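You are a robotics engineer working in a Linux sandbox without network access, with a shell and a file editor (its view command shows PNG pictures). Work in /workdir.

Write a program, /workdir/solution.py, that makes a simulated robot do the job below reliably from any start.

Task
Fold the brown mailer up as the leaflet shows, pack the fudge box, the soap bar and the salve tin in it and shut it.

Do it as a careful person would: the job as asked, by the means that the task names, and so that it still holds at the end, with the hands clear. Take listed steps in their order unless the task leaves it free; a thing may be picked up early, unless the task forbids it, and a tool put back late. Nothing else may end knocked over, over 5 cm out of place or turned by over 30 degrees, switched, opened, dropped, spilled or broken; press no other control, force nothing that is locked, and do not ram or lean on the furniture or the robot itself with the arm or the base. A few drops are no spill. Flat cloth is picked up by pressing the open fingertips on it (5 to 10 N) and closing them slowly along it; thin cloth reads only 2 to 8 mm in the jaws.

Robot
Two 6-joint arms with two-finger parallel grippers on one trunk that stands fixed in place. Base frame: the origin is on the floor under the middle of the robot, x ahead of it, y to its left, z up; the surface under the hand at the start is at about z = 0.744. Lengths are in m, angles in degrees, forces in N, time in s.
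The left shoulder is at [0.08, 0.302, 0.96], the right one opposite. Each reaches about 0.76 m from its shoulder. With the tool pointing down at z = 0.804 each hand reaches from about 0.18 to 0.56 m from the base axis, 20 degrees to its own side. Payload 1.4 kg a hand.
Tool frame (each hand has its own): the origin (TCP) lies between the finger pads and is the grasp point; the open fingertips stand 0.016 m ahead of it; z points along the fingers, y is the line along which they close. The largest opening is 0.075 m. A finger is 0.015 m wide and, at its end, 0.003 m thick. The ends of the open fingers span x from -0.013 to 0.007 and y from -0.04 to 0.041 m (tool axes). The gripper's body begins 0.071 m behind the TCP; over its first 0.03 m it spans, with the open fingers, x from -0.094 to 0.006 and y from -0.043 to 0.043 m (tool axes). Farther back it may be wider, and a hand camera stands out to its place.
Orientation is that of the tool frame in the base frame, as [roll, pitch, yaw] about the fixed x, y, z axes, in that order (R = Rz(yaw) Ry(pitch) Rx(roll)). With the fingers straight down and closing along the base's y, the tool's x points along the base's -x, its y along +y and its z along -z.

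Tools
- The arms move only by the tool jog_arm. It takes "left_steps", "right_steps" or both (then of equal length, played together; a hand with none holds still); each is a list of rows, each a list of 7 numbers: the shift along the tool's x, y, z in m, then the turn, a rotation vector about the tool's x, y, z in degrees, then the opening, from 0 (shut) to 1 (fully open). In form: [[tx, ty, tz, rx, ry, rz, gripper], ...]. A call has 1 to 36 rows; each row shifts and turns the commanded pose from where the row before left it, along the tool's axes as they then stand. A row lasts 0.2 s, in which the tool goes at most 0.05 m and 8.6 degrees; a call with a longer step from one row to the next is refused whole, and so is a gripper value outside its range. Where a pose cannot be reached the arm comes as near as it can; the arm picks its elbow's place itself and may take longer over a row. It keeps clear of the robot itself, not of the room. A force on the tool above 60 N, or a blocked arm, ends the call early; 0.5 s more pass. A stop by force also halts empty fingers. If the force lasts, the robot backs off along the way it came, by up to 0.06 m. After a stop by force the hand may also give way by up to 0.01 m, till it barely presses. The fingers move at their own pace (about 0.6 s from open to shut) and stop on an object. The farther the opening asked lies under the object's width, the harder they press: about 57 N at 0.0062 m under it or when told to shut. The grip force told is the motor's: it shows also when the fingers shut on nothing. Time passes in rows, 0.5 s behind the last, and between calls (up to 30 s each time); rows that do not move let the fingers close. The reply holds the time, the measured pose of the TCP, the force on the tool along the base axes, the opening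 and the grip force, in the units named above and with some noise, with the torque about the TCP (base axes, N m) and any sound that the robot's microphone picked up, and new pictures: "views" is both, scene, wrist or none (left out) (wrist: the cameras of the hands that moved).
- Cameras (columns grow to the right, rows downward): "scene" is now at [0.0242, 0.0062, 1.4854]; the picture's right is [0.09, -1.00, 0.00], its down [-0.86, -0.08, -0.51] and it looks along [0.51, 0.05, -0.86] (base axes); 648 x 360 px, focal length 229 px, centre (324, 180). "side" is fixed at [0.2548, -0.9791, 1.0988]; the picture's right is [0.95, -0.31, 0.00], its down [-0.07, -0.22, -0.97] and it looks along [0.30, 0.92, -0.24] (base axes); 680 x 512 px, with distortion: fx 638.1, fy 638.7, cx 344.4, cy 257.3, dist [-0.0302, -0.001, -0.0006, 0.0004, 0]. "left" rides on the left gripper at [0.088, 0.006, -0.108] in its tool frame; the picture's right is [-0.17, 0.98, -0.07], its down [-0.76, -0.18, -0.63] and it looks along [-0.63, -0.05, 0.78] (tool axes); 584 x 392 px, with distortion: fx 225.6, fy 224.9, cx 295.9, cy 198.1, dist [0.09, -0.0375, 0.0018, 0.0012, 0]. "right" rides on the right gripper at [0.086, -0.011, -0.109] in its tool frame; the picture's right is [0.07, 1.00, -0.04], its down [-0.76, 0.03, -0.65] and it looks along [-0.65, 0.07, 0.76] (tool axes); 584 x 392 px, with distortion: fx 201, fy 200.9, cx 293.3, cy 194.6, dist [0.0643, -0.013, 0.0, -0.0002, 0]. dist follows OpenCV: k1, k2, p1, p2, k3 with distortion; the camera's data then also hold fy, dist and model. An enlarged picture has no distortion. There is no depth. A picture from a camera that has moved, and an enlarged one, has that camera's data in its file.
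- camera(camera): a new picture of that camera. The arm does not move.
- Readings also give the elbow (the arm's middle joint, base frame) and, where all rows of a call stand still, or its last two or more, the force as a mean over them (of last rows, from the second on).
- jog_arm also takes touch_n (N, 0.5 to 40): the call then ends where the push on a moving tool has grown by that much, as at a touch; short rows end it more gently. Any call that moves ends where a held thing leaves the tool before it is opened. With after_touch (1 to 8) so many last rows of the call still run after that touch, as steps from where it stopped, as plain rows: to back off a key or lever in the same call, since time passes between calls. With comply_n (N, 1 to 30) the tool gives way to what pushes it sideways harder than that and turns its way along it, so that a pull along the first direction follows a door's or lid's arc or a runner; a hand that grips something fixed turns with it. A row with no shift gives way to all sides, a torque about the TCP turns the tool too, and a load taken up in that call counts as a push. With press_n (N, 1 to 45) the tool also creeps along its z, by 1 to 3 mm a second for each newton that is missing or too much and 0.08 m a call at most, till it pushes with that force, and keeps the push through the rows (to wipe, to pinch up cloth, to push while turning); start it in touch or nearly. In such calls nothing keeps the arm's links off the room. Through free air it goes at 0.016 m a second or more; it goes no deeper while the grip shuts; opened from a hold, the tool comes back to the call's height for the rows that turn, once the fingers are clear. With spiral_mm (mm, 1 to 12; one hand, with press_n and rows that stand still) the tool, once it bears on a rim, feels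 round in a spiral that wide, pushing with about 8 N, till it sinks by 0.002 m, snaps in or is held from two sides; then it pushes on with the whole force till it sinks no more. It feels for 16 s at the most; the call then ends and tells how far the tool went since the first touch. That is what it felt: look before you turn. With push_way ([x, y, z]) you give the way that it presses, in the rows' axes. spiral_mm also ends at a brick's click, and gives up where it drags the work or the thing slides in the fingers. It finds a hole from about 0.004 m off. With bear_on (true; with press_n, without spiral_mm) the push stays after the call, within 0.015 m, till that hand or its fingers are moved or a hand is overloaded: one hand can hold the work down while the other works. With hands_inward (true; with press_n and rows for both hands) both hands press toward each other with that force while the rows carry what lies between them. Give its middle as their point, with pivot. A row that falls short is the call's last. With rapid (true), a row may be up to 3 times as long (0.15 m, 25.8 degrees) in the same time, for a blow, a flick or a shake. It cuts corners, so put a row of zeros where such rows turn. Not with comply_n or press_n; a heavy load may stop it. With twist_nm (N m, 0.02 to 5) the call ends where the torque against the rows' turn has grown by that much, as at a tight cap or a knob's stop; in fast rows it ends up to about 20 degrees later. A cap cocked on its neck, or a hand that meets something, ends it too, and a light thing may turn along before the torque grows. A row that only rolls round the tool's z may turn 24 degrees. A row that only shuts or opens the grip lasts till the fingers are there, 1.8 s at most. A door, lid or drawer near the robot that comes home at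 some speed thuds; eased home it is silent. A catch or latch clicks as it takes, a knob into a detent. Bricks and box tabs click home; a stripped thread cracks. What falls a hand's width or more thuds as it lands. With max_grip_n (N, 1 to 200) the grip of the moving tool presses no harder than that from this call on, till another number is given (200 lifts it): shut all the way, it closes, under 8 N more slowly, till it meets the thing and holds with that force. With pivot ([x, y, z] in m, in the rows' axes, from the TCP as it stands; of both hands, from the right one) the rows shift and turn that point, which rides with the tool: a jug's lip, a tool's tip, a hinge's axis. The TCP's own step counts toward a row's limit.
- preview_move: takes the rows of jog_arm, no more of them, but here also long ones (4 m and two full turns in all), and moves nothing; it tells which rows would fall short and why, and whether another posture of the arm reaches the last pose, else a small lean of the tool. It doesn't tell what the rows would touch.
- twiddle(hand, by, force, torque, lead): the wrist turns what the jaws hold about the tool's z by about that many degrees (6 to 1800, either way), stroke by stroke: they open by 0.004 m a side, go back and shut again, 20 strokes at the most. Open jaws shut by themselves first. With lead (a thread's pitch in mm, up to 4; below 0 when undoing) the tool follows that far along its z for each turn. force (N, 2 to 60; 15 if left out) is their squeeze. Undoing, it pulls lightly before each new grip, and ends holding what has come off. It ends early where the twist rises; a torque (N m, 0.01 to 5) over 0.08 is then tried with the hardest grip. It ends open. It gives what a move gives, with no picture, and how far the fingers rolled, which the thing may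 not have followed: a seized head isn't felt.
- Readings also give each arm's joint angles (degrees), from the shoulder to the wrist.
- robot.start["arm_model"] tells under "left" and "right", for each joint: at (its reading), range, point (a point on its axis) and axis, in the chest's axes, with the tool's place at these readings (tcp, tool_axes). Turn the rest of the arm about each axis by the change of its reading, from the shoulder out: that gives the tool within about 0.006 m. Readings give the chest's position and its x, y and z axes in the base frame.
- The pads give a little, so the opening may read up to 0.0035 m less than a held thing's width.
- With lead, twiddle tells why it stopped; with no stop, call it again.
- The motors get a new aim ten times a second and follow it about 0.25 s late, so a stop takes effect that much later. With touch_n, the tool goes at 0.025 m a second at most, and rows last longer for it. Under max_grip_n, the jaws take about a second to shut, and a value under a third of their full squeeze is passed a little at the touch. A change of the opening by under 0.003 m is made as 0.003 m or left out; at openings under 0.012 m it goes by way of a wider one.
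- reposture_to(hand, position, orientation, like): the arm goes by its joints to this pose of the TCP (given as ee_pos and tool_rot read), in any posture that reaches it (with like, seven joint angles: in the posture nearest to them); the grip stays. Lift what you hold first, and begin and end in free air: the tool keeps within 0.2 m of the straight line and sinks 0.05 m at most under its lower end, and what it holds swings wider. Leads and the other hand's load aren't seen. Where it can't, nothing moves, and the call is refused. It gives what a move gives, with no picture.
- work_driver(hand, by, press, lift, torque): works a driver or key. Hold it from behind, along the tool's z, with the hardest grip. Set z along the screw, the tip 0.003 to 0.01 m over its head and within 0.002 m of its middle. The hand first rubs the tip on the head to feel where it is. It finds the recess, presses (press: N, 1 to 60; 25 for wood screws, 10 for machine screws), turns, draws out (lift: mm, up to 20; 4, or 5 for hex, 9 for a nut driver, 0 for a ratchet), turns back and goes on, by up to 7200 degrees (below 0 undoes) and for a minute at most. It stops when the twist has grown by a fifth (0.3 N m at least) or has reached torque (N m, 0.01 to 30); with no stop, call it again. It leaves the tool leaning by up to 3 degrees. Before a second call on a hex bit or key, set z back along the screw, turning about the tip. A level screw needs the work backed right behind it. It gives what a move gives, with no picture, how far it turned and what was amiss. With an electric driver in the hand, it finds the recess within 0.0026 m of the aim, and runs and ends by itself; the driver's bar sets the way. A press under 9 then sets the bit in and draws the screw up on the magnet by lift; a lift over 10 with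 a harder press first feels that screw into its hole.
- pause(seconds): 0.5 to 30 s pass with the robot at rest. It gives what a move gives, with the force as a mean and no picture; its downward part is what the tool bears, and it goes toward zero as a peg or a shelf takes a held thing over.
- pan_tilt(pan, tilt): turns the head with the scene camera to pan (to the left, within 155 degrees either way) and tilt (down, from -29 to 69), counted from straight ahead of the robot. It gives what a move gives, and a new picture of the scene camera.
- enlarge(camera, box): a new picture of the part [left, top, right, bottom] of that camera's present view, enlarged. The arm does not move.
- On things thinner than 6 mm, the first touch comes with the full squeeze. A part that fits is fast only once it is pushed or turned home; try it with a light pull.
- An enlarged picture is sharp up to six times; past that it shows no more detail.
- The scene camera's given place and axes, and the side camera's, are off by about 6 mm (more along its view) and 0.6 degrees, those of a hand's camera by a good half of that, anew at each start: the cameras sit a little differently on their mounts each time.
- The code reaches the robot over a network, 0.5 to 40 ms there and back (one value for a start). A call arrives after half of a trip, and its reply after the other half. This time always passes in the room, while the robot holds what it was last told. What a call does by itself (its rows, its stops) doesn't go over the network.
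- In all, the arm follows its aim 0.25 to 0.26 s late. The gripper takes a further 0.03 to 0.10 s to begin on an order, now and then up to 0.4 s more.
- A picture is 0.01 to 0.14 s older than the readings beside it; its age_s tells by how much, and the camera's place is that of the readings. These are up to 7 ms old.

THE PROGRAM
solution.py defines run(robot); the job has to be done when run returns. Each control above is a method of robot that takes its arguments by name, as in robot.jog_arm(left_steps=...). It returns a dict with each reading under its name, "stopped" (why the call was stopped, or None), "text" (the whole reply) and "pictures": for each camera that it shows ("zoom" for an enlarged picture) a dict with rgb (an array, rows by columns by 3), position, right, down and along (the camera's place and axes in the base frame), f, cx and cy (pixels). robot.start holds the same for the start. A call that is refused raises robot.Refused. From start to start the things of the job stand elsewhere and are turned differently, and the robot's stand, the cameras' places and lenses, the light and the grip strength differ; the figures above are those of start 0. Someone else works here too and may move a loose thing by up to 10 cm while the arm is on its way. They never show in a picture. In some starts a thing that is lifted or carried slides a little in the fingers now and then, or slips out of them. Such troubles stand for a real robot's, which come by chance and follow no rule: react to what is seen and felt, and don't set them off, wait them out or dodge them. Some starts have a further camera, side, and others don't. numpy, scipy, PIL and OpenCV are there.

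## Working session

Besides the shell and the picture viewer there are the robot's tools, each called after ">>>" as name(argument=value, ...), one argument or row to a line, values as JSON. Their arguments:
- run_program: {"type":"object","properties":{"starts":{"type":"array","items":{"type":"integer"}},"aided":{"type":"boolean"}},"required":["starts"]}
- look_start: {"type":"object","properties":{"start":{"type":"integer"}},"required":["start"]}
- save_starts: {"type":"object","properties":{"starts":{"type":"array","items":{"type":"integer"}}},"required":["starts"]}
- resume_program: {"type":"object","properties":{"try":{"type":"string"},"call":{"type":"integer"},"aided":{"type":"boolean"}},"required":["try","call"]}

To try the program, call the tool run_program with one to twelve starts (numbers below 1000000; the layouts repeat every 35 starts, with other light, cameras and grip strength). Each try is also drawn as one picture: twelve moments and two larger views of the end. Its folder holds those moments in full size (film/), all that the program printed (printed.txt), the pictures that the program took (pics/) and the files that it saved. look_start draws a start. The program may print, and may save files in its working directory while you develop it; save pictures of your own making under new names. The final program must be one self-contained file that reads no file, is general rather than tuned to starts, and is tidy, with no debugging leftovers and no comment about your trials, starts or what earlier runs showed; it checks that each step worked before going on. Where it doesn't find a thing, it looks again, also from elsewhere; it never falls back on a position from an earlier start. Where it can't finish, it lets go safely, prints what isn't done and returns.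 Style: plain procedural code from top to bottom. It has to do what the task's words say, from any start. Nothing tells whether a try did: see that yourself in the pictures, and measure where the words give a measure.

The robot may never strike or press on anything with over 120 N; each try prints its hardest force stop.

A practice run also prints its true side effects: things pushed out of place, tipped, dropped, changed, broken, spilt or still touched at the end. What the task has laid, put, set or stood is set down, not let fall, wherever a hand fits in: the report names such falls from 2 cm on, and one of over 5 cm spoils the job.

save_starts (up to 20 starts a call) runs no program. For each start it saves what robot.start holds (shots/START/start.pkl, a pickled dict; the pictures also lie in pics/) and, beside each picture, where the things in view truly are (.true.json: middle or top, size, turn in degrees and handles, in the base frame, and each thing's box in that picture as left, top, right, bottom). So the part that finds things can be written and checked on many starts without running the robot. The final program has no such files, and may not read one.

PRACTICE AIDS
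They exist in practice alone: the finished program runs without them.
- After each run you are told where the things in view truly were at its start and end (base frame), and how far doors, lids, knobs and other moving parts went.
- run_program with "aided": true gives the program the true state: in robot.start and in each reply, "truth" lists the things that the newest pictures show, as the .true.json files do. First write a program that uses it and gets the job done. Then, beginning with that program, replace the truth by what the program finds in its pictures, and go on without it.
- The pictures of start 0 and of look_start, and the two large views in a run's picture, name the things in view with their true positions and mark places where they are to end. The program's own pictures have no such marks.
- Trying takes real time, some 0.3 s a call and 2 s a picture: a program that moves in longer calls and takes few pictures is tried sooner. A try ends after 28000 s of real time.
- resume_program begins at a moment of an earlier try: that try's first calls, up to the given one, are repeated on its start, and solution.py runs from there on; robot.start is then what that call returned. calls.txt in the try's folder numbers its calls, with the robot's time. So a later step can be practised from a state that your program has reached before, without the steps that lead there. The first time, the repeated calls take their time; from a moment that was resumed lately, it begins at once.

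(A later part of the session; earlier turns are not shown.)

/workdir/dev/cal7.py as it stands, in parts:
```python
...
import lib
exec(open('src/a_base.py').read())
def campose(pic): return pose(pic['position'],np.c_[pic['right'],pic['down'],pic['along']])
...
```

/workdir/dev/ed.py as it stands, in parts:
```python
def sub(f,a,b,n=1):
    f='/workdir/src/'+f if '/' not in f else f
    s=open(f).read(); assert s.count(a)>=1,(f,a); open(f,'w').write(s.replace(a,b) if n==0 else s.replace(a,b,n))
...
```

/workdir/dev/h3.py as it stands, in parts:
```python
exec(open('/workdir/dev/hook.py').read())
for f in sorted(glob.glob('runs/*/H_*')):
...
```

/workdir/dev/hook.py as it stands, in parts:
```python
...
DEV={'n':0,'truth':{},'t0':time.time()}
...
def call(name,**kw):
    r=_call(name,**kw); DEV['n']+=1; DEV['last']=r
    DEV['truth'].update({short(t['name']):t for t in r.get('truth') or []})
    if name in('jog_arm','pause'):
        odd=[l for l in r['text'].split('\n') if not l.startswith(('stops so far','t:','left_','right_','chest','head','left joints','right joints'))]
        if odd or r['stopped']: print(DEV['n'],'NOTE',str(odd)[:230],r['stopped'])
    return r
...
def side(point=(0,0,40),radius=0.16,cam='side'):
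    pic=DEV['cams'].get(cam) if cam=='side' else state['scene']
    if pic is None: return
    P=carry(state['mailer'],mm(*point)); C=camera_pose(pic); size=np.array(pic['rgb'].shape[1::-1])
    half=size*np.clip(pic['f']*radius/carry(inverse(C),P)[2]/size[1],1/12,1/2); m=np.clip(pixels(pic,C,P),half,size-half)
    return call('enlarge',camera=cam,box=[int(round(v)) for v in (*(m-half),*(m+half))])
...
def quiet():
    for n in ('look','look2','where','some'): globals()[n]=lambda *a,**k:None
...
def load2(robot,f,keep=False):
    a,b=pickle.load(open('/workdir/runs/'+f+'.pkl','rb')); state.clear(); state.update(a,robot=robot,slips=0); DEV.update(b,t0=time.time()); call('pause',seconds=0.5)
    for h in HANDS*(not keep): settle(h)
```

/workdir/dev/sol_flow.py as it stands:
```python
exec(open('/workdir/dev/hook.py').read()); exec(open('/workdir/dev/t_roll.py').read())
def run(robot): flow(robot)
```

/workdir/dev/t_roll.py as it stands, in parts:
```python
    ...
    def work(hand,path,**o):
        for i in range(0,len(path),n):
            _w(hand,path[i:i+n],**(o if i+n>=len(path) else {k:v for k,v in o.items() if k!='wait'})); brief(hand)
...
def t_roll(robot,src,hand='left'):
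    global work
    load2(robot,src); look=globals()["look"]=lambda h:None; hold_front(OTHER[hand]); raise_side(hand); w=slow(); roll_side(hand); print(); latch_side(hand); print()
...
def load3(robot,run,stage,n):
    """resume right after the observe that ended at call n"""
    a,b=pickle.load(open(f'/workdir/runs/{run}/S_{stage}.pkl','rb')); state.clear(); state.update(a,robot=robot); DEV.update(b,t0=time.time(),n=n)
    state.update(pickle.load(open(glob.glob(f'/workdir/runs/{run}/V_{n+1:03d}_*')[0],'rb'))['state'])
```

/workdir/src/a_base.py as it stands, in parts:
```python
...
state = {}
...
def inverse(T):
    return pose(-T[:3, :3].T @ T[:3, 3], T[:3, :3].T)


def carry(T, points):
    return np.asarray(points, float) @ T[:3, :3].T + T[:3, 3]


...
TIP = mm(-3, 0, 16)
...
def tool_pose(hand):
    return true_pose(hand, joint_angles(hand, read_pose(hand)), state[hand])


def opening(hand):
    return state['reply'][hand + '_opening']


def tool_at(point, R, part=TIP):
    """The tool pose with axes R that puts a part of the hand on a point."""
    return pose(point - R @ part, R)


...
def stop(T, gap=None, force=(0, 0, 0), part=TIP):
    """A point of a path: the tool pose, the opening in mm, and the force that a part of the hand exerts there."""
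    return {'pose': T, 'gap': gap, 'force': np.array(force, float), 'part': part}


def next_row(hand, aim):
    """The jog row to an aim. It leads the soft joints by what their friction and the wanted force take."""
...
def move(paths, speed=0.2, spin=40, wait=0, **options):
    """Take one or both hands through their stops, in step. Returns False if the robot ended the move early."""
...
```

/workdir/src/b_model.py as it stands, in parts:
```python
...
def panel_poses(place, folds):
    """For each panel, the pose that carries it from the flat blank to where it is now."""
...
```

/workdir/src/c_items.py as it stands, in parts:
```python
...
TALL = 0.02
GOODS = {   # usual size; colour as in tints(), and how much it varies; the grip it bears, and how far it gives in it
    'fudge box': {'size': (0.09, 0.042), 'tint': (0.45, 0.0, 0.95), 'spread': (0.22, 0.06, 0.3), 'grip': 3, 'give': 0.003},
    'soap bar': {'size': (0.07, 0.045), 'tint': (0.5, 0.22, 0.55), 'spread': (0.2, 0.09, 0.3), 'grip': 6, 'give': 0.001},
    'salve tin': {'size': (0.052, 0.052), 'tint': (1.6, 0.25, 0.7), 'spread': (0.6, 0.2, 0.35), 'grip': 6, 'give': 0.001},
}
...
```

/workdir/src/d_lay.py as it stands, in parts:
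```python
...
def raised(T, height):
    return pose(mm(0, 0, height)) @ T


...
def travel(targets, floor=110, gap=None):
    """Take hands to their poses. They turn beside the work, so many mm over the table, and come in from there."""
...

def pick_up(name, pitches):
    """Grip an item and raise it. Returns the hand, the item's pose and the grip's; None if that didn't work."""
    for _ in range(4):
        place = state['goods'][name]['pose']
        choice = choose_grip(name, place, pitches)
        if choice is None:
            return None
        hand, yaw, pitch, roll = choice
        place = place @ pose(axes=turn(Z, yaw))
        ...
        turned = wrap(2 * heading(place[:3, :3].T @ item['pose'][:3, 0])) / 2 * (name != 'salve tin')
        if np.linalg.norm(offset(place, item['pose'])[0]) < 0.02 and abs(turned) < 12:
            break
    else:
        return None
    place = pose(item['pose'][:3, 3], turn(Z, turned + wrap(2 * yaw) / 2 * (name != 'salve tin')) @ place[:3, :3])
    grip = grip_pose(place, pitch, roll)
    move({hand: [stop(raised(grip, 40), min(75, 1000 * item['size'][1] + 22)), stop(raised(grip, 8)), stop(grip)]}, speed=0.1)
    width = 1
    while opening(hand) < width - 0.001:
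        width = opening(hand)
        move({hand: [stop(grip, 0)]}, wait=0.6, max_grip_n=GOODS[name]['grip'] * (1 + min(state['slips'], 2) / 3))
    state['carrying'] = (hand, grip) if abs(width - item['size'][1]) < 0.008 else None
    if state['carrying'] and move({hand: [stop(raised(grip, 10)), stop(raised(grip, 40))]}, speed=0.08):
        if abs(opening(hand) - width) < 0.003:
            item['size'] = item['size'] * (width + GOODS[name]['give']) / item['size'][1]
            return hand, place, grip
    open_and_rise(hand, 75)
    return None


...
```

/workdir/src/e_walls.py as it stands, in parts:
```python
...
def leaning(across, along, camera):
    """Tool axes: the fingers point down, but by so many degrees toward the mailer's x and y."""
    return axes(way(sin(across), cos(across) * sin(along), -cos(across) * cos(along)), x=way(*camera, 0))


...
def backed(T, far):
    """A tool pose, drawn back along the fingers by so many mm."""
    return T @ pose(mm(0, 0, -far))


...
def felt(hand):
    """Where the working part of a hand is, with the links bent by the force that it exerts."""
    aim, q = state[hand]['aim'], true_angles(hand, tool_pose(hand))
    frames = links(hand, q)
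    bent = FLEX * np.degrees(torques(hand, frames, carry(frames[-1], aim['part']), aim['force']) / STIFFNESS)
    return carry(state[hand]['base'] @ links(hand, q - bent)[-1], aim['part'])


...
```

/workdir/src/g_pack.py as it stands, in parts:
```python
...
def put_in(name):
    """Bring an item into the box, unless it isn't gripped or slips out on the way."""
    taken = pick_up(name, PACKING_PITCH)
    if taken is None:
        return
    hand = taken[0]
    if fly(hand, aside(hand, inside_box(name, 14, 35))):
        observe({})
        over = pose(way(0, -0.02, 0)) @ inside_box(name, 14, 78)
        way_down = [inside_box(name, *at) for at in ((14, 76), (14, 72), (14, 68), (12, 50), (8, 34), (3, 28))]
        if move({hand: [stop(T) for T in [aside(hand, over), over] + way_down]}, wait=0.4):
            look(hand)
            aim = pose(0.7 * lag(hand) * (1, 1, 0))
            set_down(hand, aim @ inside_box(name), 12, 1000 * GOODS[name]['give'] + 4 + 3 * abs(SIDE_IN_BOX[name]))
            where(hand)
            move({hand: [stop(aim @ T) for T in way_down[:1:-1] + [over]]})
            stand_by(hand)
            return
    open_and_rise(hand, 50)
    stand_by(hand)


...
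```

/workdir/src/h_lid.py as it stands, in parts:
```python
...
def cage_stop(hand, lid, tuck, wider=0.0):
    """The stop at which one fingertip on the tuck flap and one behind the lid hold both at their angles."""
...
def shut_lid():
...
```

```bash
cd /workdir && cat dev/ed.py && grep -n "give\|'grip'" src/*.py && python3 - <<'EOF'
exec(open('dev/ed.py').read())
sub('d_lay.py','''def pick_up(name, pitches):''','''def grasp(hand, width, newtons):
    """Shut the fingers a millimetre at a time till they press so hard. False if nothing of about that width is there."""
    for gap in 1000 * width + np.arange(6, -10, -1):
        by_way_of_wider = [dict(state[hand]['aim'], gap=value) for value in (None, gap + 4.5, gap, gap)]
        move({hand: by_way_of_wider}, max_grip_n=newtons + 2)
        if squeeze(hand) > newtons:
            return opening(hand) < width + 0.008
    return False


def pick_up(name, pitches):''')
sub('d_lay.py','''    width = 1
    while opening(hand) < width - 0.001:
        width = opening(hand)
        move({hand: [stop(grip, 0)]}, wait=0.6, max_grip_n=GOODS[name]['grip'] * (1 + min(state['slips'], 2) / 3))
    state['carrying'] = (hand, grip) if abs(width - item['size'][1]) < 0.008 else None
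    if state['carrying'] and move({hand: [stop(raised(grip, 10)), stop(raised(grip, 40))]}, speed=0.08):
        if abs(opening(hand) - width) < 0.003:
            item['size'] = item['size'] * (width + GOODS[name]['give']) / item['size'][1]
            return hand, place, grip
''','''    if grasp(hand, item['size'][1], GOODS[name]['grip'] + min(state['slips'], 2) / 2):
        state['carrying'] = hand, grip
        if move({hand: [stop(raised(grip, 10)), stop(raised(grip, 40))]}, speed=0.08) and squeeze(hand) > 1.5:
            item['size'] = item['size'] * (opening(hand) + 0.001) / item['size'][1]
            return hand, place, grip
''')
sub('a_base.py','''def tool_at(point, R, part=TIP):''','''def squeeze(hand):
    return state['reply'][hand + '_grasp_force']


def tool_at(point, R, part=TIP):''')
sub('c_items.py',"the grip it bears, and how far it gives in it","the grip it takes, N")
sub('c_items.py',"'grip': 3, 'give': 0.003","'grip': 3")
s=open('src/c_items.py').read().replace("'grip': 6, 'give': 0.001","'grip': 5"); open('src/c_items.py','w').write(s)
sub('g_pack.py',"1000 * GOODS[name]['give'] + 4 + 3 * abs","5 + 3 * abs")
EOF
cat dev/hook.py
```

```text
def sub(f,a,b,n=1):
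    f='/workdir/src/'+f if '/' not in f else f
    s=open(f).read(); assert s.count(a)>=1,(f,a); open(f,'w').write(s.replace(a,b) if n==0 else s.replace(a,b,n))
def redef(f,text):
    """replace top-level functions by name (append before the following def if new)"""
    import re
    f='/workdir/src/'+f; s=open(f).read(); parts=re.split(r'\n\n\n(?=def )',text.strip('\n')); pending=''
    for p in parts:
        name=re.match(r'def (\w+)',p).group(1); m=re.search(r'^def '+name+r'\(.*?(?=\n\n\n|\n\Z)',s,re.S|re.M)
        if m: s=s[:m.start()]+pending+p+s[m.end():]; pending=''
        else: pending+=p+'\n\n\n'
    if pending: s+='\n\n'+pending.rstrip('\n')+'\n'
    open(f,'w').write(s)
def drop(f,name):
    import re
    f='/workdir/src/'+f; s=open(f).read(); m=re.search(r'\n\n^def '+name+r'\(.*?\n(?=\n\n|\Z)',s,re.S|re.M); open(f,'w').write(s[:m.start()]+s[m.end():])
src/a_base.py:3:Poses are 4 x 4 matrices in metres. Places on the mailer are given in millimetres in its own frame: the origin
src/a_base.py:76:    """Axes with the given z, and x or y as near as may be to the given one."""
src/a_base.py:103:FLEX = 0.08                                         # what the links give, as a share of what the servos give
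src/a_base.py:125:    """The joint angles of an ideal arm for a tool pose; a pose that is too far gives a straight elbow."""
src/a_base.py:158:    """Where the tool is when the joints read q, given the arm's calibration."""
src/c_items.py:7:GOODS = {   # usual size; colour as in tints(), and how much it varies; the grip it bears, and how far it gives in it
src/c_items.py:8:    'fudge box': {'size': (0.09, 0.042), 'tint': (0.45, 0.0, 0.95), 'spread': (0.22, 0.06, 0.3), 'grip': 3, 'give': 0.003},
src/c_items.py:9:    'soap bar': {'size': (0.07, 0.045), 'tint': (0.5, 0.22, 0.55), 'spread': (0.2, 0.09, 0.3), 'grip': 6, 'give': 0.001},
src/c_items.py:10:    'salve tin': {'size': (0.052, 0.052), 'tint': (1.6, 0.25, 0.7), 'spread': (0.6, 0.2, 0.35), 'grip': 6, 'give': 0.001},
src/d_lay.py:110:        move({hand: [stop(grip, 0)]}, wait=0.6, max_grip_n=GOODS[name]['grip'] * (1 + min(state['slips'], 2) / 3))
src/d_lay.py:114:            item['size'] = item['size'] * (width + GOODS[name]['give']) / item['size'][1]
src/d_lay.py:204:    """Whether fingertips that bear on the table slide that way, and don't dig in as the soft joints give."""
src/f_sides.py:118:    """The stop that puts the inner fingertip on a point, given in the frame of the side's floor crease."""
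src/g_pack.py:55:            set_down(hand, aim @ inside_box(name), 12, 1000 * GOODS[name]['give'] + 4 + 3 * abs(SIDE_IN_BOX[name]))
# dev harness: exec'd by the dev solution.py
import glob,pickle,time,os,traceback
for _f in sorted(glob.glob('/workdir/src/*.py')): exec(compile(open(_f).read(),_f,'exec'))
np.set_printoptions(precision=4,suppress=True,linewidth=170,legacy='1.25')
DEV={'n':0,'truth':{},'t0':time.time()}
_call=call
def short(n): return n.replace('brown mailer ','').replace('brown mailer','floor').replace('lid wing','wing').replace('tuck flap','tuck')
def call(name,**kw):
    r=_call(name,**kw); DEV['n']+=1; DEV['last']=r
    DEV['truth'].update({short(t['name']):t for t in r.get('truth') or []})
    if name in('jog_arm','pause'):
        odd=[l for l in r['text'].split('\n') if not l.startswith(('stops so far','t:','left_','right_','chest','head','left joints','right joints'))]
        if odd or r['stopped']: print(DEV['n'],'NOTE',str(odd)[:230],r['stopped'])
    return r
def true_folds(): return {k:v['now'] for k,v in DEV['truth'].items() if 'now' in v}
def abbr(d): return ' '.join(''.join(w[0] for w in k.split())+f'={v:.0f}' for k,v in d.items() if abs(v)>0.9)
def truth(tag=''):
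    call('camera',camera='scene'); b=DEV['truth'].get('floor')
    print(DEV['n'],tag,f"t={state['reply']['t']:.0f}",(b['centre'],b['yaw'],b['tilt']) if b else '',abbr(true_folds()))
def where(hand,tag=''):
    a=state[hand]['aim']; T=tool_pose(hand); Mi=inverse(state['mailer']); r=state['reply']
    p=carry(Mi@T,a['part'])*1000
    print(DEV['n'],tag,hand,'at',np.round(p,1),'err',np.round(p-carry(Mi@a['pose'],a['part'])*1000,1),'F',np.round(-Mi[:3,:3]@r.get(hand+'_mean force',r[hand+'_force']),1),'gap',round(opening(hand)*1000,1),'q',np.round(true_angles(hand,T)))
def side(point=(0,0,40),radius=0.16,cam='side'):
    pic=DEV['cams'].get(cam) if cam=='side' else state['scene']
    if pic is None: return
    P=carry(state['mailer'],mm(*point)); C=camera_pose(pic); size=np.array(pic['rgb'].shape[1::-1])
    half=size*np.clip(pic['f']*radius/carry(inverse(C),P)[2]/size[1],1/12,1/2); m=np.clip(pixels(pic,C,P),half,size-half)
    return call('enlarge',camera=cam,box=[int(round(v)) for v in (*(m-half),*(m+half))])
def save(tag):
    pickle.dump(({k:v for k,v in state.items() if k!='robot'},DEV),open(f"S_{tag}.pkl",'wb')); print('SAVED',tag,'at call',DEV['n'],f"t={state['reply']['t']:.0f} real={time.time()-DEV['t0']:.0f}")
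def load(robot):
    """find the saved state that this resume starts from"""
    s=robot.start
    for f in sorted(glob.glob('/workdir/runs/*/S_*.pkl'),reverse=True):
        a,b=pickle.load(open(f,'rb')); r=a['reply']
        if abs(r['t']-s['t'])<0.3 and all(np.abs(np.array(r[h+'_ee_pos'])-s[h+'_ee_pos']).max()<0.001 for h in HANDS):
            state.clear(); state.update(carrying=False,clicks=0,slips=0,goods={},locked=[],packed=[]); state.update(a,robot=robot); DEV.update(b,t0=time.time()); print('resumed',f); return
    raise SystemExit('no saved state for t=%s'%s['t'])
def begin(robot):
    DEV['cams']=robot.start['pictures']; _take(robot)
def mark(tag):
    call('pause',seconds=0.5); save(tag)
_lb=locate_blank
def locate_blank():
    _lb(); M=state['mailer']; print(DEV['n'],'blank',np.round(M[:2,3]*1000),round(heading(M[:,0]),1),end=' | ')
_fa=fit_arm
def fit_arm(hand,s):
    a=_fa(hand,s); e=np.array([np.concatenate(offset(true_pose(hand,q,a),c@inverse(m@a['mount']))) for q,m,c in s]); print(hand,len(s),'rms',np.round(e.std(0)[:3]*1000,1)); return a
_mv=move
def move(paths,*a,**k):
    r=_mv(paths,*a,**k)
    if DEV.get('trace'):
        for h in paths:
            if DEV['trace'] in (1,h): where(h)
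    return r
def eye(hand,part,radius=0.012):
    pic=DEV['cams'][hand]; mount=DEV.setdefault('mount'+hand,None)
    if mount is None:
        pic=call('camera',camera=hand)['pictures'][hand]; mount=DEV['mount'+hand]=inverse(read_pose(hand))@camera_pose(pic)
    size=np.array(pic['rgb'].shape[1::-1]); half=size*np.clip(pic['f']*radius/carry(inverse(mount),part)[2]/size[1],1/16,1/2); m=np.clip(pixels(pic,mount,part),half,size-half)
    return call('enlarge',camera=hand,box=[int(round(v)) for v in (*(m-half),*(m+half))])
def true_place():
    """mailer pose from the true middles of the flat panels (truth frame)"""
    call('camera',camera='scene'); T=DEV['truth']; fo=true_folds(); P=panel_poses(np.eye(4),fo); seen=[short(t['name']) for t in DEV['last']['truth']]
    a=[];b=[]
    for n in seen:
        if n in PANELS:
            o=PANELS[n]['outline']; c=(o.min(0)+o.max(0))/2
            a.append(carry(P[n],c)); b.append(T[n]['centre'])
    a=np.array(a);b=np.array(b); A=a-a.mean(0);B=b-b.mean(0); yaw=np.degrees(np.arctan2((A[:,0]*B[:,1]-A[:,1]*B[:,0]).sum(),(A[:,:2]*B[:,:2]).sum()))
    R=turn(Z,yaw); return pose(b.mean(0)-R@a.mean(0),R)
def cheat():
    T=true_place()
    if 'world' not in DEV: DEV['world']=state['mailer']@inverse(T)
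    M=DEV['world']@T; M[2,3]=state['table']; d=inverse(state['mailer'])@M; state['mailer']=M; state['folds']={**dict.fromkeys(PANELS,0.0),**true_folds()}
    print(DEV['n'],f"t={state['reply']['t']:.0f} cheat: moved",np.round(d[:2,3]*1000,1),round(heading(d[:,0]),1),abbr(state['folds']))
def some(*keys):
    if 'side' in DEV['cams']: call('camera',camera='side')
    call('camera',camera='scene'); f=true_folds(); print('    ',' '.join(''.join(w[0] for w in k.split())+f'={v:.0f}' for k,v in f.items() if any(q in k for q in keys)))
def look(h): where(h); side((ACROSS[h]*90,0,80),0.14); some(h,'t wall','k wall','lid')
def look2(h): where(h); side((0,0,110),0.17); some('lid','tuck','wing','k wall')
def wrapf(name,after):
    f=globals()[name]
    def g(*a,**k):
        r=f(*a,**k); after(r,*a,**k); return r
    globals()[name]=g
def _item(it): return None if it is None else (it['name'],np.round(it['pose'][:2,3]*1000),round(heading(it['pose'][:,0])),np.round(it['size']*1000),round(it['doubt'],1))
def now(): return f"{DEV['n']} t={state['reply']['t']:.0f}"
wrapf('see_item',lambda r,*a,**k: print(now(),'see',a[0],_item(r)))
wrapf('pick_up',lambda r,*a,**k: print(now(),'pick',a[0],r and (r[0],round(opening(r[0])*1000,1))))
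wrapf('set_down',lambda r,*a,**k: print(now(),'set',r,np.round(a[1][:2,3]*1000)))
wrapf('plan_push',lambda r,*a,**k: print(now(),'push',r and (r[0],np.round(state['expected'][:2,3]*1000),round(heading(state['expected'][:,0]),1))))
_observe=observe; _fm=fit_mailer
def fit_mailer(pic,cam,*e):
    DEV['view']=(pic,cam); r=_fm(pic,cam,*e); DEV['match']=r[2]; return r
def observe(expected):
    import inspect
    tag=inspect.stack()[1].function; prior=(state['mailer'].copy(),dict(state['folds']))
    try: _observe(expected)
    finally:
        d=inverse(prior[0])@state['mailer']; f=state['folds']; pic,cam=DEV.pop('view'); M,tf,seen=state['mailer'],f,[]
        line=f"{tag} {now()} moved {d[0,3]*1000:.0f},{d[1,3]*1000:.0f},{heading(d[:,0]):.1f} "+abbr({k:v for k,v in f.items() if k in expected or abs(v-prior[1][k])>3})+(f" match {DEV['match']:.2f}" if DEV['match']<0.985 else '')
        if DEV['truth']:
            T=true_place(); seen=[short(t['name']) for t in DEV['last']['truth']]
            M=DEV.setdefault('world',state['mailer']@inverse(T))@T; M[2,3]=state['table']; e=inverse(M)@state['mailer']; tf={**f,**true_folds()}
            line+=f" | err {e[0,3]*1000:.1f},{e[1,3]*1000:.1f},{heading(e[:,0]):.1f} true "+' '.join(''.join(w[0] for w in k.split())+f'={tf[k]:.0f}' for k in f if k in seen and abs(f[k]-tf[k])>3)
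        print(line)
        pickle.dump(dict(tag=tag,pic=pic,cam=cam,prior=prior,expected=expected,mailer=M,folds=tf,seen=seen,truth=DEV['truth'],world=DEV.get('world'),
            state={k:v for k,v in state.items() if k not in('robot','inside','room','scene')}),open(f"V_{DEV['n']:03d}_{tag}.pkl",'wb'))
def goods():
    if not DEV['truth']: return
    T=true_place()
    print('   goods',[(n.split()[0],np.round(carry(inverse(T),t['centre'])*1000).astype(int).tolist(),round(wrap(t['yaw']-heading(T[:,0]))),t['tilt']) for n,t in DEV['truth'].items() if n in GOODS])
def inbox():
    v=close_up(on(0,0,30),0.11); goods(); print('   seen',{n[:5]:v.T.astype(int).tolist() for n,v in state['packed'].items()}); pickle.dump((v,state['mailer'],state['goods'],DEV['truth'],DEV.get('world')),open(f"B_{DEV['n']}.pkl",'wb'))
def quiet():
    for n in ('look','look2','where','some'): globals()[n]=lambda *a,**k:None
def F(n): return state['folds'].get(n,0)
STAGES='cal clear laid front back ears box packed wings shut'.split()
_run=run; _STEPS=STEPS; _take=take_over
import builtins
def tolog():
    def p(*a,**k):
        with open('log.txt','a') as f: builtins.print(*a,**k,file=f)
        if a and a[0]=='FAILED': builtins.print(*a,**k)
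    globals()['print']=p
def flow(robot,a='cal',b='shut',src=None):
    tolog()
    def stage(tag,f):
        def g():
            try: f()
            except Exception as e:
                print('FAILED',tag,now(),repr(e),[f'{f.name}:{f.lineno}' for f in traceback.extract_tb(e.__traceback__)][1:-1]); raise
            if tag=='laid' and DEV['truth']: DEV['world']=state['mailer']@inverse(true_place())
            if tag=='shut' and DEV['truth']: some('lid','tuck','t wall','k wall','top')
            mark(tag)
        return g
    globals()['STEPS']=[(stage(t,f) if STAGES.index(a)<=i<=STAGES.index(b) else (lambda:None),w) for i,(t,(f,w)) in enumerate(zip(STAGES,_STEPS))]
    globals()['take_over']=begin if a=='cal' else load if src is None else lambda r:load2(r,src)
    _run(robot)
def load2(robot,f,keep=False):
    a,b=pickle.load(open('/workdir/runs/'+f+'.pkl','rb')); state.clear(); state.update(a,robot=robot,slips=0); DEV.update(b,t0=time.time()); call('pause',seconds=0.5)
    for h in HANDS*(not keep): settle(h)
```

```bash
cd /workdir && grep -n "" runs/162_start190/log.txt | awk -F: '{print}' | tail -28 | cut -c1-420; ls runs/162_start190/pics | tail -30 | tr '\n' ' '; ls runs/162_start190/film; sed -n 596,612p runs/162_start190/calls.txt | tr '\n' ';'
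```

```text
85:500 t=653 pick salve tin ('right', 50.4)
86:put_in 503 t=655 moved 0,0,-0.0  | err -0.3,-0.2,-0.1 true liw=87
87:507 -123,36 lag -1,2 g50 90 92 88 | 509 t=663 set True [411.   2.]
88:509  right at [-1.2  7.6 23.1] err [0.8 0.4 1.6] F [ 3.6 -2.8  2.7] gap 55.5 q [ 43.  41. 100.  13. 113.  39.]
89:look_inside 513 t=666 moved 0,0,-0.0  | err -0.3,-0.2,-0.1 true liw=87
90:   goods [('fudge', [-56, 3, 13], -92, 0), ('soap', [56, 4, 13], -91, 0), ('salve', [-1, 1, 12], -104, 0)]
91:   seen {'soap ': [[32, 76], [-28, 37]], 'salve': [[-26, 23], [-21, 23]], 'fudge': [[-76, -35], [-30, 46]]}
92:SAVED packed at call 518 t=668 real=1381
93:slide 524 t=678 moved 1,-2,0.5 fw=89 | err -0.1,-0.8,0.5 true liw=87
94:529 5,122 lag 4,-1 g55 90 92 88 | 532 -28,127 lag 5,-2 g49 90 92 88 | 535 -46,124 lag -0,-1 g17 90 92 88 | fold_wings 539 t=698 moved 0,-1,-0.3 rw=92 | err -0.2,-1.3,0.6 true liw=87
95:release 546 t=704 moved -1,1,-0.5 lfe=90 lbe=90 rfe=90 rbe=90 | err -0.8,-1.1,-0.1 true liw=87
96:slide 553 t=712 moved -1,0,-0.3 fw=89 | err -1.0,-0.5,-0.1 true liw=87
97:558 7,120 lag 1,-0 g54 90 92 87 | 561 -27,126 lag 4,-2 g49 90 92 87 | 564 -45,124 lag -2,-1 g16 90 92 87 | fold_wings 568 t=730 moved -0,-1,-0.0 lw=91 | err -0.8,-0.7,-0.3 true liw=87
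98:release 575 t=736 moved 0,1,0.2 lfe=90 lbe=90 rfe=90 rbe=90 rw=91 | err -0.8,-0.5,0.2 true liw=87
99:SAVED wings at call 577 t=737 real=1583
100:582  right at [  0.9   8.9 159.7] err [ 0.9  0.1 -4.5] F [-0.1  1.5 -2.3] gap 0.0 q [ 58.  33. 120. -34. 146. -66.]
101:     rw=92 t=113 l=4 bw=90 lw=91
102:shut_lid 589 t=760 moved 0,-1,-0.0 t=65 | err -0.8,-1.1,-0.0 true liw=87
103:600  right at [-38.6 -44.5  75.1] err [1.4 2.4 1.1] F [-1.8  2.5 -3.3] gap 42.3 q [ 44.  23. 125. -16.  80. -51.]
104:     rw=92 t=118 l=66 bw=91 lw=91
105:605 NOTE ['stopped in row 25 (left hand): the force on the tool passed its limit at 232 N (the readings are from after the stop); the commanded pose is now the measured one'] stopped in row 25 (left hand): the force on the tool passed its limit at 232 N (the readings are from after the stop); the commanded pose is now the measured one
106:FAILED shut 607 t=786 RuntimeError('an arm was stopped on its way') ['shut_lid:149', 'tuck_in:100', 'work:61', 'move:52', 'move:268']
107:Trouble in shutting the lid: an arm was stopped on its way
108:run 618 t=799 moved 0,1,-0.0 fw=89 bw=90 l=36 t=18 lfe=90 lbe=90 low=90 lwt=90 liw=90 lw=93 rfe=90 rbe=90 row=90 rwt=90 riw=90 rw=84 | err 0.0,0.5,-91.6 true 
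109:side view 89.9 88.0
110:     t=88 l=91
111:     t=88 l=91 rwt=92 bw=91 fw=89 lwt=92
112:SAVED shut at call 629 t=808 real=1706
616_scene.json 616_scene.png 617_zoom.json 617_zoom.png 618_scene.json 618_scene.png 629_zoom.json 629_zoom.png 630_side.json 630_side.png 631_scene.json 631_scene.png 645_scene.json 645_scene.png 646_zoom.json 646_zoom.png 647_scene.json 647_scene.png 650_right.json 650_right.png 651_right.json 651_right.png 652_side.json 652_side.png 653_scene.json 653_scene.png 655_side.json 655_side.png 656_scene.json 656_scene.png 00_0s.png
01_415s.png
02_543s.png
03_615s.png
04_643s.png
05_667s.png
06_698s.png
07_717s.png
08_736s.png
09_760s.png
10_799s.png
11_808s.png
596 772.9 s jog_arm;597 774.0 s jog_arm;598 775.2 s jog_arm;599 776.3 s jog_arm;600 777.5 s jog_arm;601 777.5 s enlarge;602 777.5 s camera;603 777.6 s camera;604 778.8 s jog_arm;605 784.2 s jog_arm;606 784.9 s reposture_to;607 785.7 s reposture_to;608 786.4 s reposture_to;609 787.1 s reposture_to;610 788.5 s jog_arm;611 790.2 s jog_arm;612 791.4 s jog_arm;
```

```bash
cd /workdir && cat > solution.py <<'EOF'
exec(open('/workdir/dev/hook.py').read()); exec(open('/workdir/dev/t_roll.py').read())
def rep():
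    Mi=inverse(state['mailer']); r=state['reply']
    print(r['t'],*[f"{h} {np.round(1000*carry(Mi@tool_pose(h),TIP),1)} F {np.round(-Mi[:3,:3]@r[h+'_force'])} g{1000*opening(h):.0f}" for h in HANDS], r['stopped'])
def run(robot):
    load3(robot,'162_start190','wings',589); state['reply']=robot.start; rep()
    hand='right'; state['folds']['tuck']=min(state['folds']['tuck'],75)
    last=cage_stop(hand,68,115); R=last['pose'][:3,:3]
    spot = carry(inverse(panel_poses(state['mailer'], {**state['folds'], 'lid': 68})['lid']) @ last['pose'], pad(R, way(0, 1, 0), last['gap']) + mm(6, 0, 0))
    def pressing(angle, gap, newtons):
        P = panel_poses(state['mailer'], {**state['folds'], 'lid': angle})['lid']
        R = leaning(-ACROSS[hand] * 40, np.interp(angle, (68, 88), (30, 0)), (ACROSS[hand], 0))
        part = pad(R, way(0, 1, 0), gap) + mm(6, 0, 0)
        return stop(tool_at(carry(P, spot), R, part), gap, newtons * P[:3, 2], part)
    a=pressing(68,60,3); next_row('right',a); state['right']['lead']*=0; next_row('right',a)
    h=state['left']['aim']; next_row('left',dict(h,force=h['force']*Z-0.75*a['force']*(1,1,0)))
    work(hand, [pressing(a, 60, 3) for a in range(70, 91, 2)]); rep()
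    for f in (6,9,12,12,12,12,12,12):
        work(hand,[pressing(90,60,f)]); rep()
        if f<12: side((-60,0,70),0.1); call('camera',camera='left')
    side((-60,0,70),0.1); call('camera',camera='left'); side((-60,0,70),0.1,'scene')
EOF
```

```text
(no output)
```

>>> resume_program(
  try="162_start190",
  call=604,
  aided=true,
)

```text
start 190: the program ran to its end; ended at 788 s after 16 calls; force stops 0; side effects: farm box lid is still touched; picture: runs/168_start190/film.png
truly, at the start (base frame, m): brown mailer middle [0.473, 0.179, 0.749], turned 166.0 degrees; fudge box middle [0.376, 0.466, 0.758], turned -155.0 degrees; brown mailer inside top [0.472, 0.175, 0.751], turned 166.0 degrees; soap bar middle [0.297, 0.413, 0.758], turned 136.0 degrees; salve tin middle [0.431, -0.269, 0.757], turned -144.0 degrees; brown mailer right lid wing middle [0.322, 0.029, 0.749], turned to 0.0 degrees (shut 90.0, open 0.0); brown mailer right back ear middle [0.334, 0.12, 0.749], turned to 0.0 degrees (shut 90.0, open 0.0); brown mailer tuck flap middle [0.409, -0.081, 0.749], turned to -0.0 degrees (shut 90.0, open 0.0); brown mailer lid middle [0.43, 0.003, 0.749], turned to -0.0 degrees (shut 90.0, open 0.0); brown mailer right inner wall middle [0.277, 0.227, 0.749], turned to 0.0 degrees (shut 90.0, open 0.0); brown mailer right front ear middle [0.377, 0.296, 0.749], turned to -0.0 degrees (shut 90.0, open 0.0); brown mailer right wall top middle [0.311, 0.219, 0.749], turned to 0.0 degrees (shut 90.0, open 0.0); brown mailer right outer wall middle [0.346, 0.21, 0.749], turned to -0.0 degrees (shut 90.0, open 0.0); brown mailer back wall middle [0.451, 0.09, 0.749], turned to -0.0 degrees (shut 90.0, open 0.0); brown mailer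 left lid wing middle [0.538, -0.024, 0.749], turned to 0.0 degrees (shut 90.0, open 0.0); brown mailer front wall middle [0.495, 0.268, 0.749], turned to 0.0 degrees (shut 90.0, open 0.0)
truly, at the end (base frame, m): brown mailer middle [0.416, -0.012, 0.749], turned -92.0 degrees; fudge box middle [0.421, 0.044, 0.761], turned 177.0 degrees; brown mailer inside top [0.42, -0.013, 0.751], turned -92.0 degrees; soap bar middle [0.42, -0.068, 0.761], turned 178.0 degrees; salve tin middle [0.418, -0.011, 0.76], turned 165.0 degrees; brown mailer left front ear middle [0.386, 0.084, 0.781], turned to 89.5 degrees (shut 90.0, open 0.0); brown mailer front wall middle [0.357, -0.01, 0.782], turned to 89.2 degrees (shut 90.0, open 0.0); brown mailer tuck flap middle [0.36, -0.011, 0.781], turned to 88.4 degrees (shut 90.0, open 0.0); brown mailer lid middle [0.417, -0.012, 0.812], turned to 91.2 degrees (shut 90.0, open 0.0); brown mailer left outer wall middle [0.419, 0.086, 0.782], turned to 89.6 degrees (shut 90.0, open 0.0); brown mailer left inner wall middle [0.419, 0.079, 0.782], turned to 86.9 degrees (shut 90.0, open 0.0); brown mailer left lid wing middle [0.42, 0.074, 0.788], turned to 91.4 degrees (shut 90.0, open 0.0); brown mailer left wall top middle [0.419, 0.083, 0.814], turned to 92.5 degrees (shut 90.0, open 0.0); brown mailer left back ear middle [0.451, 0.082, 0.78], turned to 89.5 degrees (shut 90.0, open 0.0); brown mailer back wall middle [0.475, -0.014, 0.782], turned to 91.1 degrees (shut 90.0, open 0.0); brown mailer right lid wing middle [0.414, -0.099, 0.788], turned to 91.5 degrees (shut 90.0, open 0.0)
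truly, parts that move: brown mailer right lid wing turns from 90 (shut) to 0 (open) degrees: 0 at the start, 0 to 158.9 on the way, 91.5 at the end; brown mailer right back ear turns from 90 (shut) to 0 (open) degrees: 0 at the start, -71.7 to 154.7 on the way, 89.5 at the end; brown mailer tuck flap turns from 90 (shut) to 0 (open) degrees: -0 at the start, -0 to 118.3 on the way, 88.4 at the end; brown mailer lid turns from 90 (shut) to 0 (open) degrees: -0 at the start, -15 to 91.2 on the way, 91.2 at the end; brown mailer right inner wall turns from 90 (shut) to 0 (open) degrees: 0 at the start, 0 to 110.2 on the way, 87.9 at the end; brown mailer right front ear turns from 90 (shut) to 0 (open) degrees: -0 at the start, -76.7 to 157.7 on the way, 89.5 at the end; brown mailer right wall top turns from 90 (shut) to 0 (open) degrees: 0 at the start, -0.4 to 98.5 on the way, 91.5 at the end; brown mailer right outer wall turns from 90 (shut) to 0 (open) degrees: -0 at the start, -0 to 90.4 on the way, 89.6 at the end
778.8 left [-101.5   -4.7   56.5] F [  0.   1. -28.] g0 right [-46.  -35.9  86.3] F [ 0. -1. -3.] g60 None
781.5 left [-100.8   -4.5   58.5] F [  1.  -3. -27.] g0 right [-40.8 -47.   69.9] F [-1.  1. -4.] g60 None
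782.5 left [-101.5   -4.8   56.9] F [  1.  -1. -27.] g0 right [-41.3 -48.   69.6] F [ 2. -2. -8.] g60 None
783.3 left [-139.   -30.5   -1.7] F [-0. -2. -9.] g0 right [-40.1 -48.3  68.8] F [ -0.  -1. -10.] g59 None
784.1 left [-140.4  -31.5   -2. ] F [ -1.  -2. -11.] g0 right [-38.8 -49.   67.1] F [ -1.   0. -15.] g60 None
784.9 left [-140.4  -31.5   -2. ] F [ -0.  -3. -11.] g0 right [-37.7 -47.9  67.3] F [  0.   0. -14.] g60 None
785.6 left [-140.4  -31.5   -2. ] F [ -0.  -2. -10.] g0 right [-37.7 -47.9  67.3] F [ -1.   0. -14.] g60 None
786.4 left [-140.4  -31.5   -2. ] F [ -1.  -2. -10.] g0 right [-37.7 -47.9  67.3] F [ -0.   1. -14.] g60 None
787.1 left [-140.4  -31.5   -2. ] F [ -1.  -2. -11.] g0 right [-37.7 -47.9  67.3] F [ -1.   0. -14.] g60 None
787.8 left [-140.4  -31.5   -2. ] F [ -1.  -2. -11.] g0 right [-37.7 -47.9  67.3] F [ -1.   0. -14.] g60 None
```

```bash
cd /workdir; ls runs/168_start190/pics | grep png | tr '\n' ' '; cat dev/mont.py; python3 dev/mont.py runs/168_start190/pics/*_zoom.png runs/168_start190/pics/*_left.png
```

```text
661_zoom.png 662_left.png 664_zoom.png 665_left.png 672_zoom.png 673_left.png 674_zoom.png import sys
from PIL import Image, ImageDraw
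def mont(files,out,cols=2,scale=1.0):
    ims=[Image.open(f).convert('RGB') for f in files]
    ims=[m.resize((int(m.width*scale),int(m.height*scale)),Image.LANCZOS) for m in ims]
    w=max(m.width for m in ims);h=max(m.height for m in ims)
    rows=(len(ims)+cols-1)//cols
    W=Image.new('RGB',(w*cols,h*rows))
    for i,m in enumerate(ims):
        d=ImageDraw.Draw(m); n=files[i].split('/')[-1].rsplit('.',1)[0]; d.rectangle([0,0,6*len(n)+4,11],fill=(0,0,0)); d.text((2,0),n,fill=(255,255,0))
        W.paste(m,((i%cols)*w,(i//cols)*h))
    W.save(out)
if __name__=='__main__':
    mont(sys.argv[4:],sys.argv[1],int(sys.argv[2]),float(sys.argv[3]))Traceback (most recent call last):
  File "/workdir/dev/mont.py", line 14, in <module>
    mont(sys.argv[4:],sys.argv[1],int(sys.argv[2]),float(sys.argv[3]))
                                  ~~~^^^^^^^^^^^^^
ValueError: invalid literal for int() with base 10: 'runs/168_start190/pics/664_zoom.png'
```

```bash
cd /workdir && P=runs/168_start190/pics; python3 dev/mont.py pics/m.png 2 0.8 $P/661_zoom.png $P/662_left.png $P/664_zoom.png $P/665_left.png
```

```text
(no output)
```

View /workdir/pics/m.png

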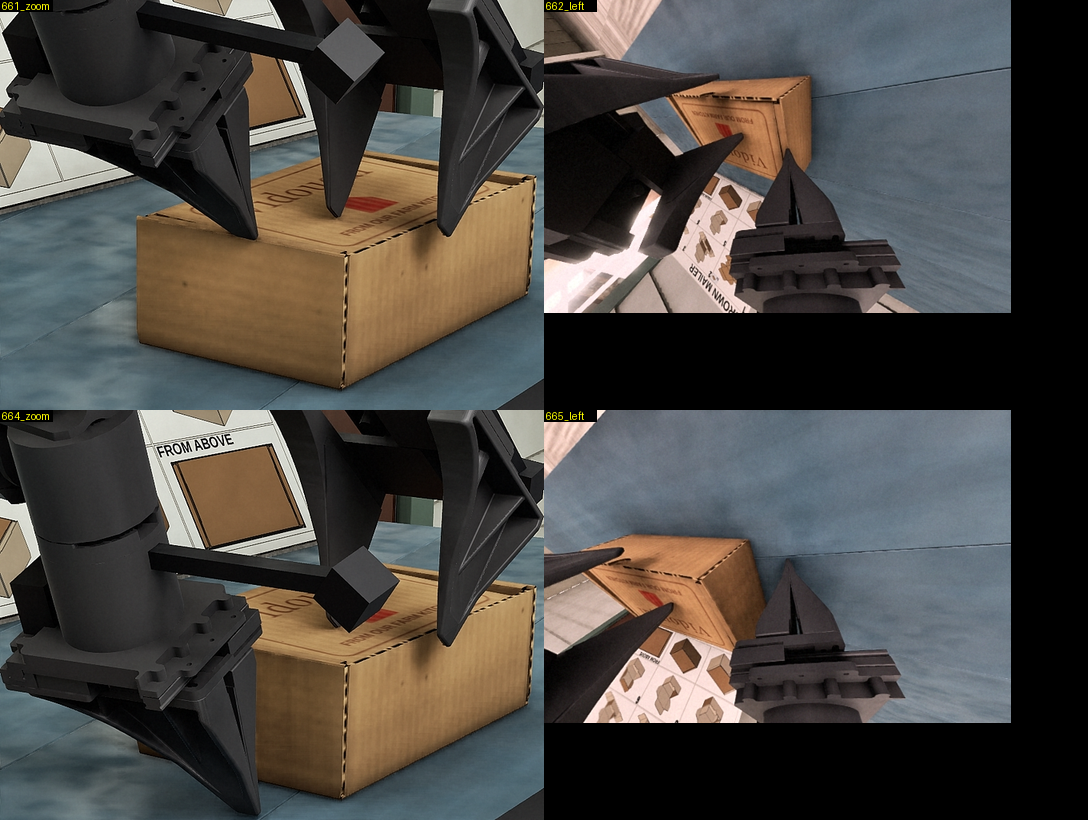

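```bash
cd /workdir && cat >> dev/t_roll.py <<'EOF'
def watch(hand='left'):
    _m=globals()['move']
    def move(paths,*a,**k):
        r=_m(paths,*a,**k)
        if hand in paths:
            Mi=inverse(state['mailer']); print(DEV['n'],*np.round(1000*carry(Mi,felt(hand)),1),'F',*np.round(-Mi[:3,:3]@state['reply'][hand+'_force']).astype(int),f"g{1000*opening(hand):.1f}",end=' | ')
        return r
    globals()['move']=move
EOF
cat > solution.py <<'EOF'
exec(open('/workdir/dev/hook.py').read()); exec(open('/workdir/dev/t_roll.py').read())
def run(robot):
    load2(robot,'162_start190/S_wings'); quiet(); watch()
    def press_on(hand, T, newtons, gap=0, floor=85):
        travel({hand: backed(T, floor / -T[2, 2])}, floor=floor, gap=gap)
        move({hand: [stop(backed(T, 12)), stop(backed(T, 3))]}, speed=0.15)
        for s in [stop(T), stop(T, force=4 * T[:3, 2]),stop(T, force=3 * T[:3, 2] - 4 * Z), stop(T, force=-newtons * Z)]:
            move({hand:[s]},speed=0.15); side((-95,0,68),0.02)
    globals()['press_on']=press_on
    globals()['look2']=lambda h: side((-95,0,68),0.02)
    shut_lid()
EOF
```

```text
(no output)
```

>>> resume_program(
  try="162_start190",
  call=577,
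  aided=true,
)

```text
start 190: the program ran to its end; ended at 808 s after 48 calls; force stops 0; side effects: none; picture: runs/169_start190/film.png
truly, at the start (base frame, m): brown mailer middle [0.473, 0.179, 0.749], turned 166.0 degrees; fudge box middle [0.376, 0.466, 0.758], turned -155.0 degrees; brown mailer inside top [0.472, 0.175, 0.751], turned 166.0 degrees; soap bar middle [0.297, 0.413, 0.758], turned 136.0 degrees; salve tin middle [0.431, -0.269, 0.757], turned -144.0 degrees; brown mailer right lid wing middle [0.322, 0.029, 0.749], turned to 0.0 degrees (shut 90.0, open 0.0); brown mailer right back ear middle [0.334, 0.12, 0.749], turned to 0.0 degrees (shut 90.0, open 0.0); brown mailer tuck flap middle [0.409, -0.081, 0.749], turned to -0.0 degrees (shut 90.0, open 0.0); brown mailer lid middle [0.43, 0.003, 0.749], turned to -0.0 degrees (shut 90.0, open 0.0); brown mailer right inner wall middle [0.277, 0.227, 0.749], turned to 0.0 degrees (shut 90.0, open 0.0); brown mailer right front ear middle [0.377, 0.296, 0.749], turned to -0.0 degrees (shut 90.0, open 0.0); brown mailer right wall top middle [0.311, 0.219, 0.749], turned to 0.0 degrees (shut 90.0, open 0.0); brown mailer right outer wall middle [0.346, 0.21, 0.749], turned to -0.0 degrees (shut 90.0, open 0.0); brown mailer back wall middle [0.451, 0.09, 0.749], turned to -0.0 degrees (shut 90.0, open 0.0); brown mailer left lid wing middle [0.538, -0.024, 0.749], turned to 0.0 degrees (shut 90.0, open 0.0); brown mailer front wall middle [0.495, 0.268, 0.749], turned to 0.0 degrees (shut 90.0, open 0.0)
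truly, at the end (base frame, m): brown mailer middle [0.416, -0.012, 0.749], turned -92.0 degrees; fudge box middle [0.421, 0.044, 0.761], turned 177.0 degrees; brown mailer inside top [0.42, -0.013, 0.751], turned -92.0 degrees; soap bar middle [0.42, -0.068, 0.761], turned 178.0 degrees; salve tin middle [0.418, -0.011, 0.76], turned 165.0 degrees
truly, parts that move: brown mailer right lid wing turns from 90 (shut) to 0 (open) degrees: 0 at the start, 0 to 158.9 on the way, 91.5 at the end; brown mailer right back ear turns from 90 (shut) to 0 (open) degrees: 0 at the start, -71.7 to 154.7 on the way, 89.5 at the end; brown mailer tuck flap turns from 90 (shut) to 0 (open) degrees: -0 at the start, -0 to 121.9 on the way, 88.4 at the end; brown mailer lid turns from 90 (shut) to 0 (open) degrees: -0 at the start, -15 to 91.2 on the way, 91.2 at the end; brown mailer right inner wall turns from 90 (shut) to 0 (open) degrees: 0 at the start, 0 to 110.2 on the way, 87.9 at the end; brown mailer right front ear turns from 90 (shut) to 0 (open) degrees: -0 at the start, -76.7 to 157.7 on the way, 89.5 at the end; brown mailer right wall top turns from 90 (shut) to 0 (open) degrees: 0 at the start, -0.4 to 98.5 on the way, 91.5 at the end; brown mailer right outer wall turns from 90 (shut) to 0 (open) degrees: -0 at the start, -0 to 90.4 on the way, 89.6 at the end
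581 -124.5 -5.2 113.2 F 1 3 -1 g0.0 | 582 -97.0 -2.3 69.4 F 1 5 -1 g0.0 | 583 -95.9 -0.3 68.6 F 1 -3 0 g0.0 | 585 -93.8 -0.9 68.3 F 2 1 -3 g0.0 | 587 -94.0 -0.4 67.8 F 2 3 -8 g0.0 | 589 -94.2 -2.3 64.2 F 1 2 -27 g0.0 | 593 -94.6 -2.5 65.1 F 0 -1 -27 g0.0 | 595 -95.0 -2.3 65.0 F 0 2 -26 g0.0 | shut_lid 598 t=764 moved 0,-1,-0.0 t=64 | err -1.0,-1.9,-0.1 true t=61 liw=87
601 -94.9 -0.6 66.3 F 1 0 -28 g0.0 | 602 -94.8 -0.4 66.5 F 0 -2 -27 g0.0 | 603 -94.5 -1.0 65.7 F 1 -2 -28 g0.0 | 604 -94.7 -1.1 65.5 F 0 -3 -29 g0.0 | 605 -94.8 -2.0 64.4 F 0 -2 -27 g0.0 | 606 -94.8 -1.9 64.4 F -1 -3 -27 g0.0 | 607 -94.8 -1.6 64.8 F 1 -3 -28 g0.0 | 608 -95.0 -1.8 64.3 F -1 -2 -28 g0.0 | 609 -94.9 -1.8 64.6 F 0 -1 -28 g0.0 | 611 -95.5 -0.8 64.9 F 1 0 -28 g0.0 | 613 -94.8 -0.6 65.2 F 1 0 -27 g0.0 | 615 -95.0 -0.8 65.1 F 0 0 -28 g0.0 | 616 -144.9 -6.7 144.0 F 0 0 0 g0.0 | 617 -281.9 -9.8 142.7 F -1 0 0 g0.0 | shut_lid 619 t=801 moved 1,1,-0.0 l=90 t=83 | err -0.4,0.6,0.3 true liw=87
side view 89.5 85.0
625 -587.0 -235.8 275.4 F 0 1 1 g74.4 |
```

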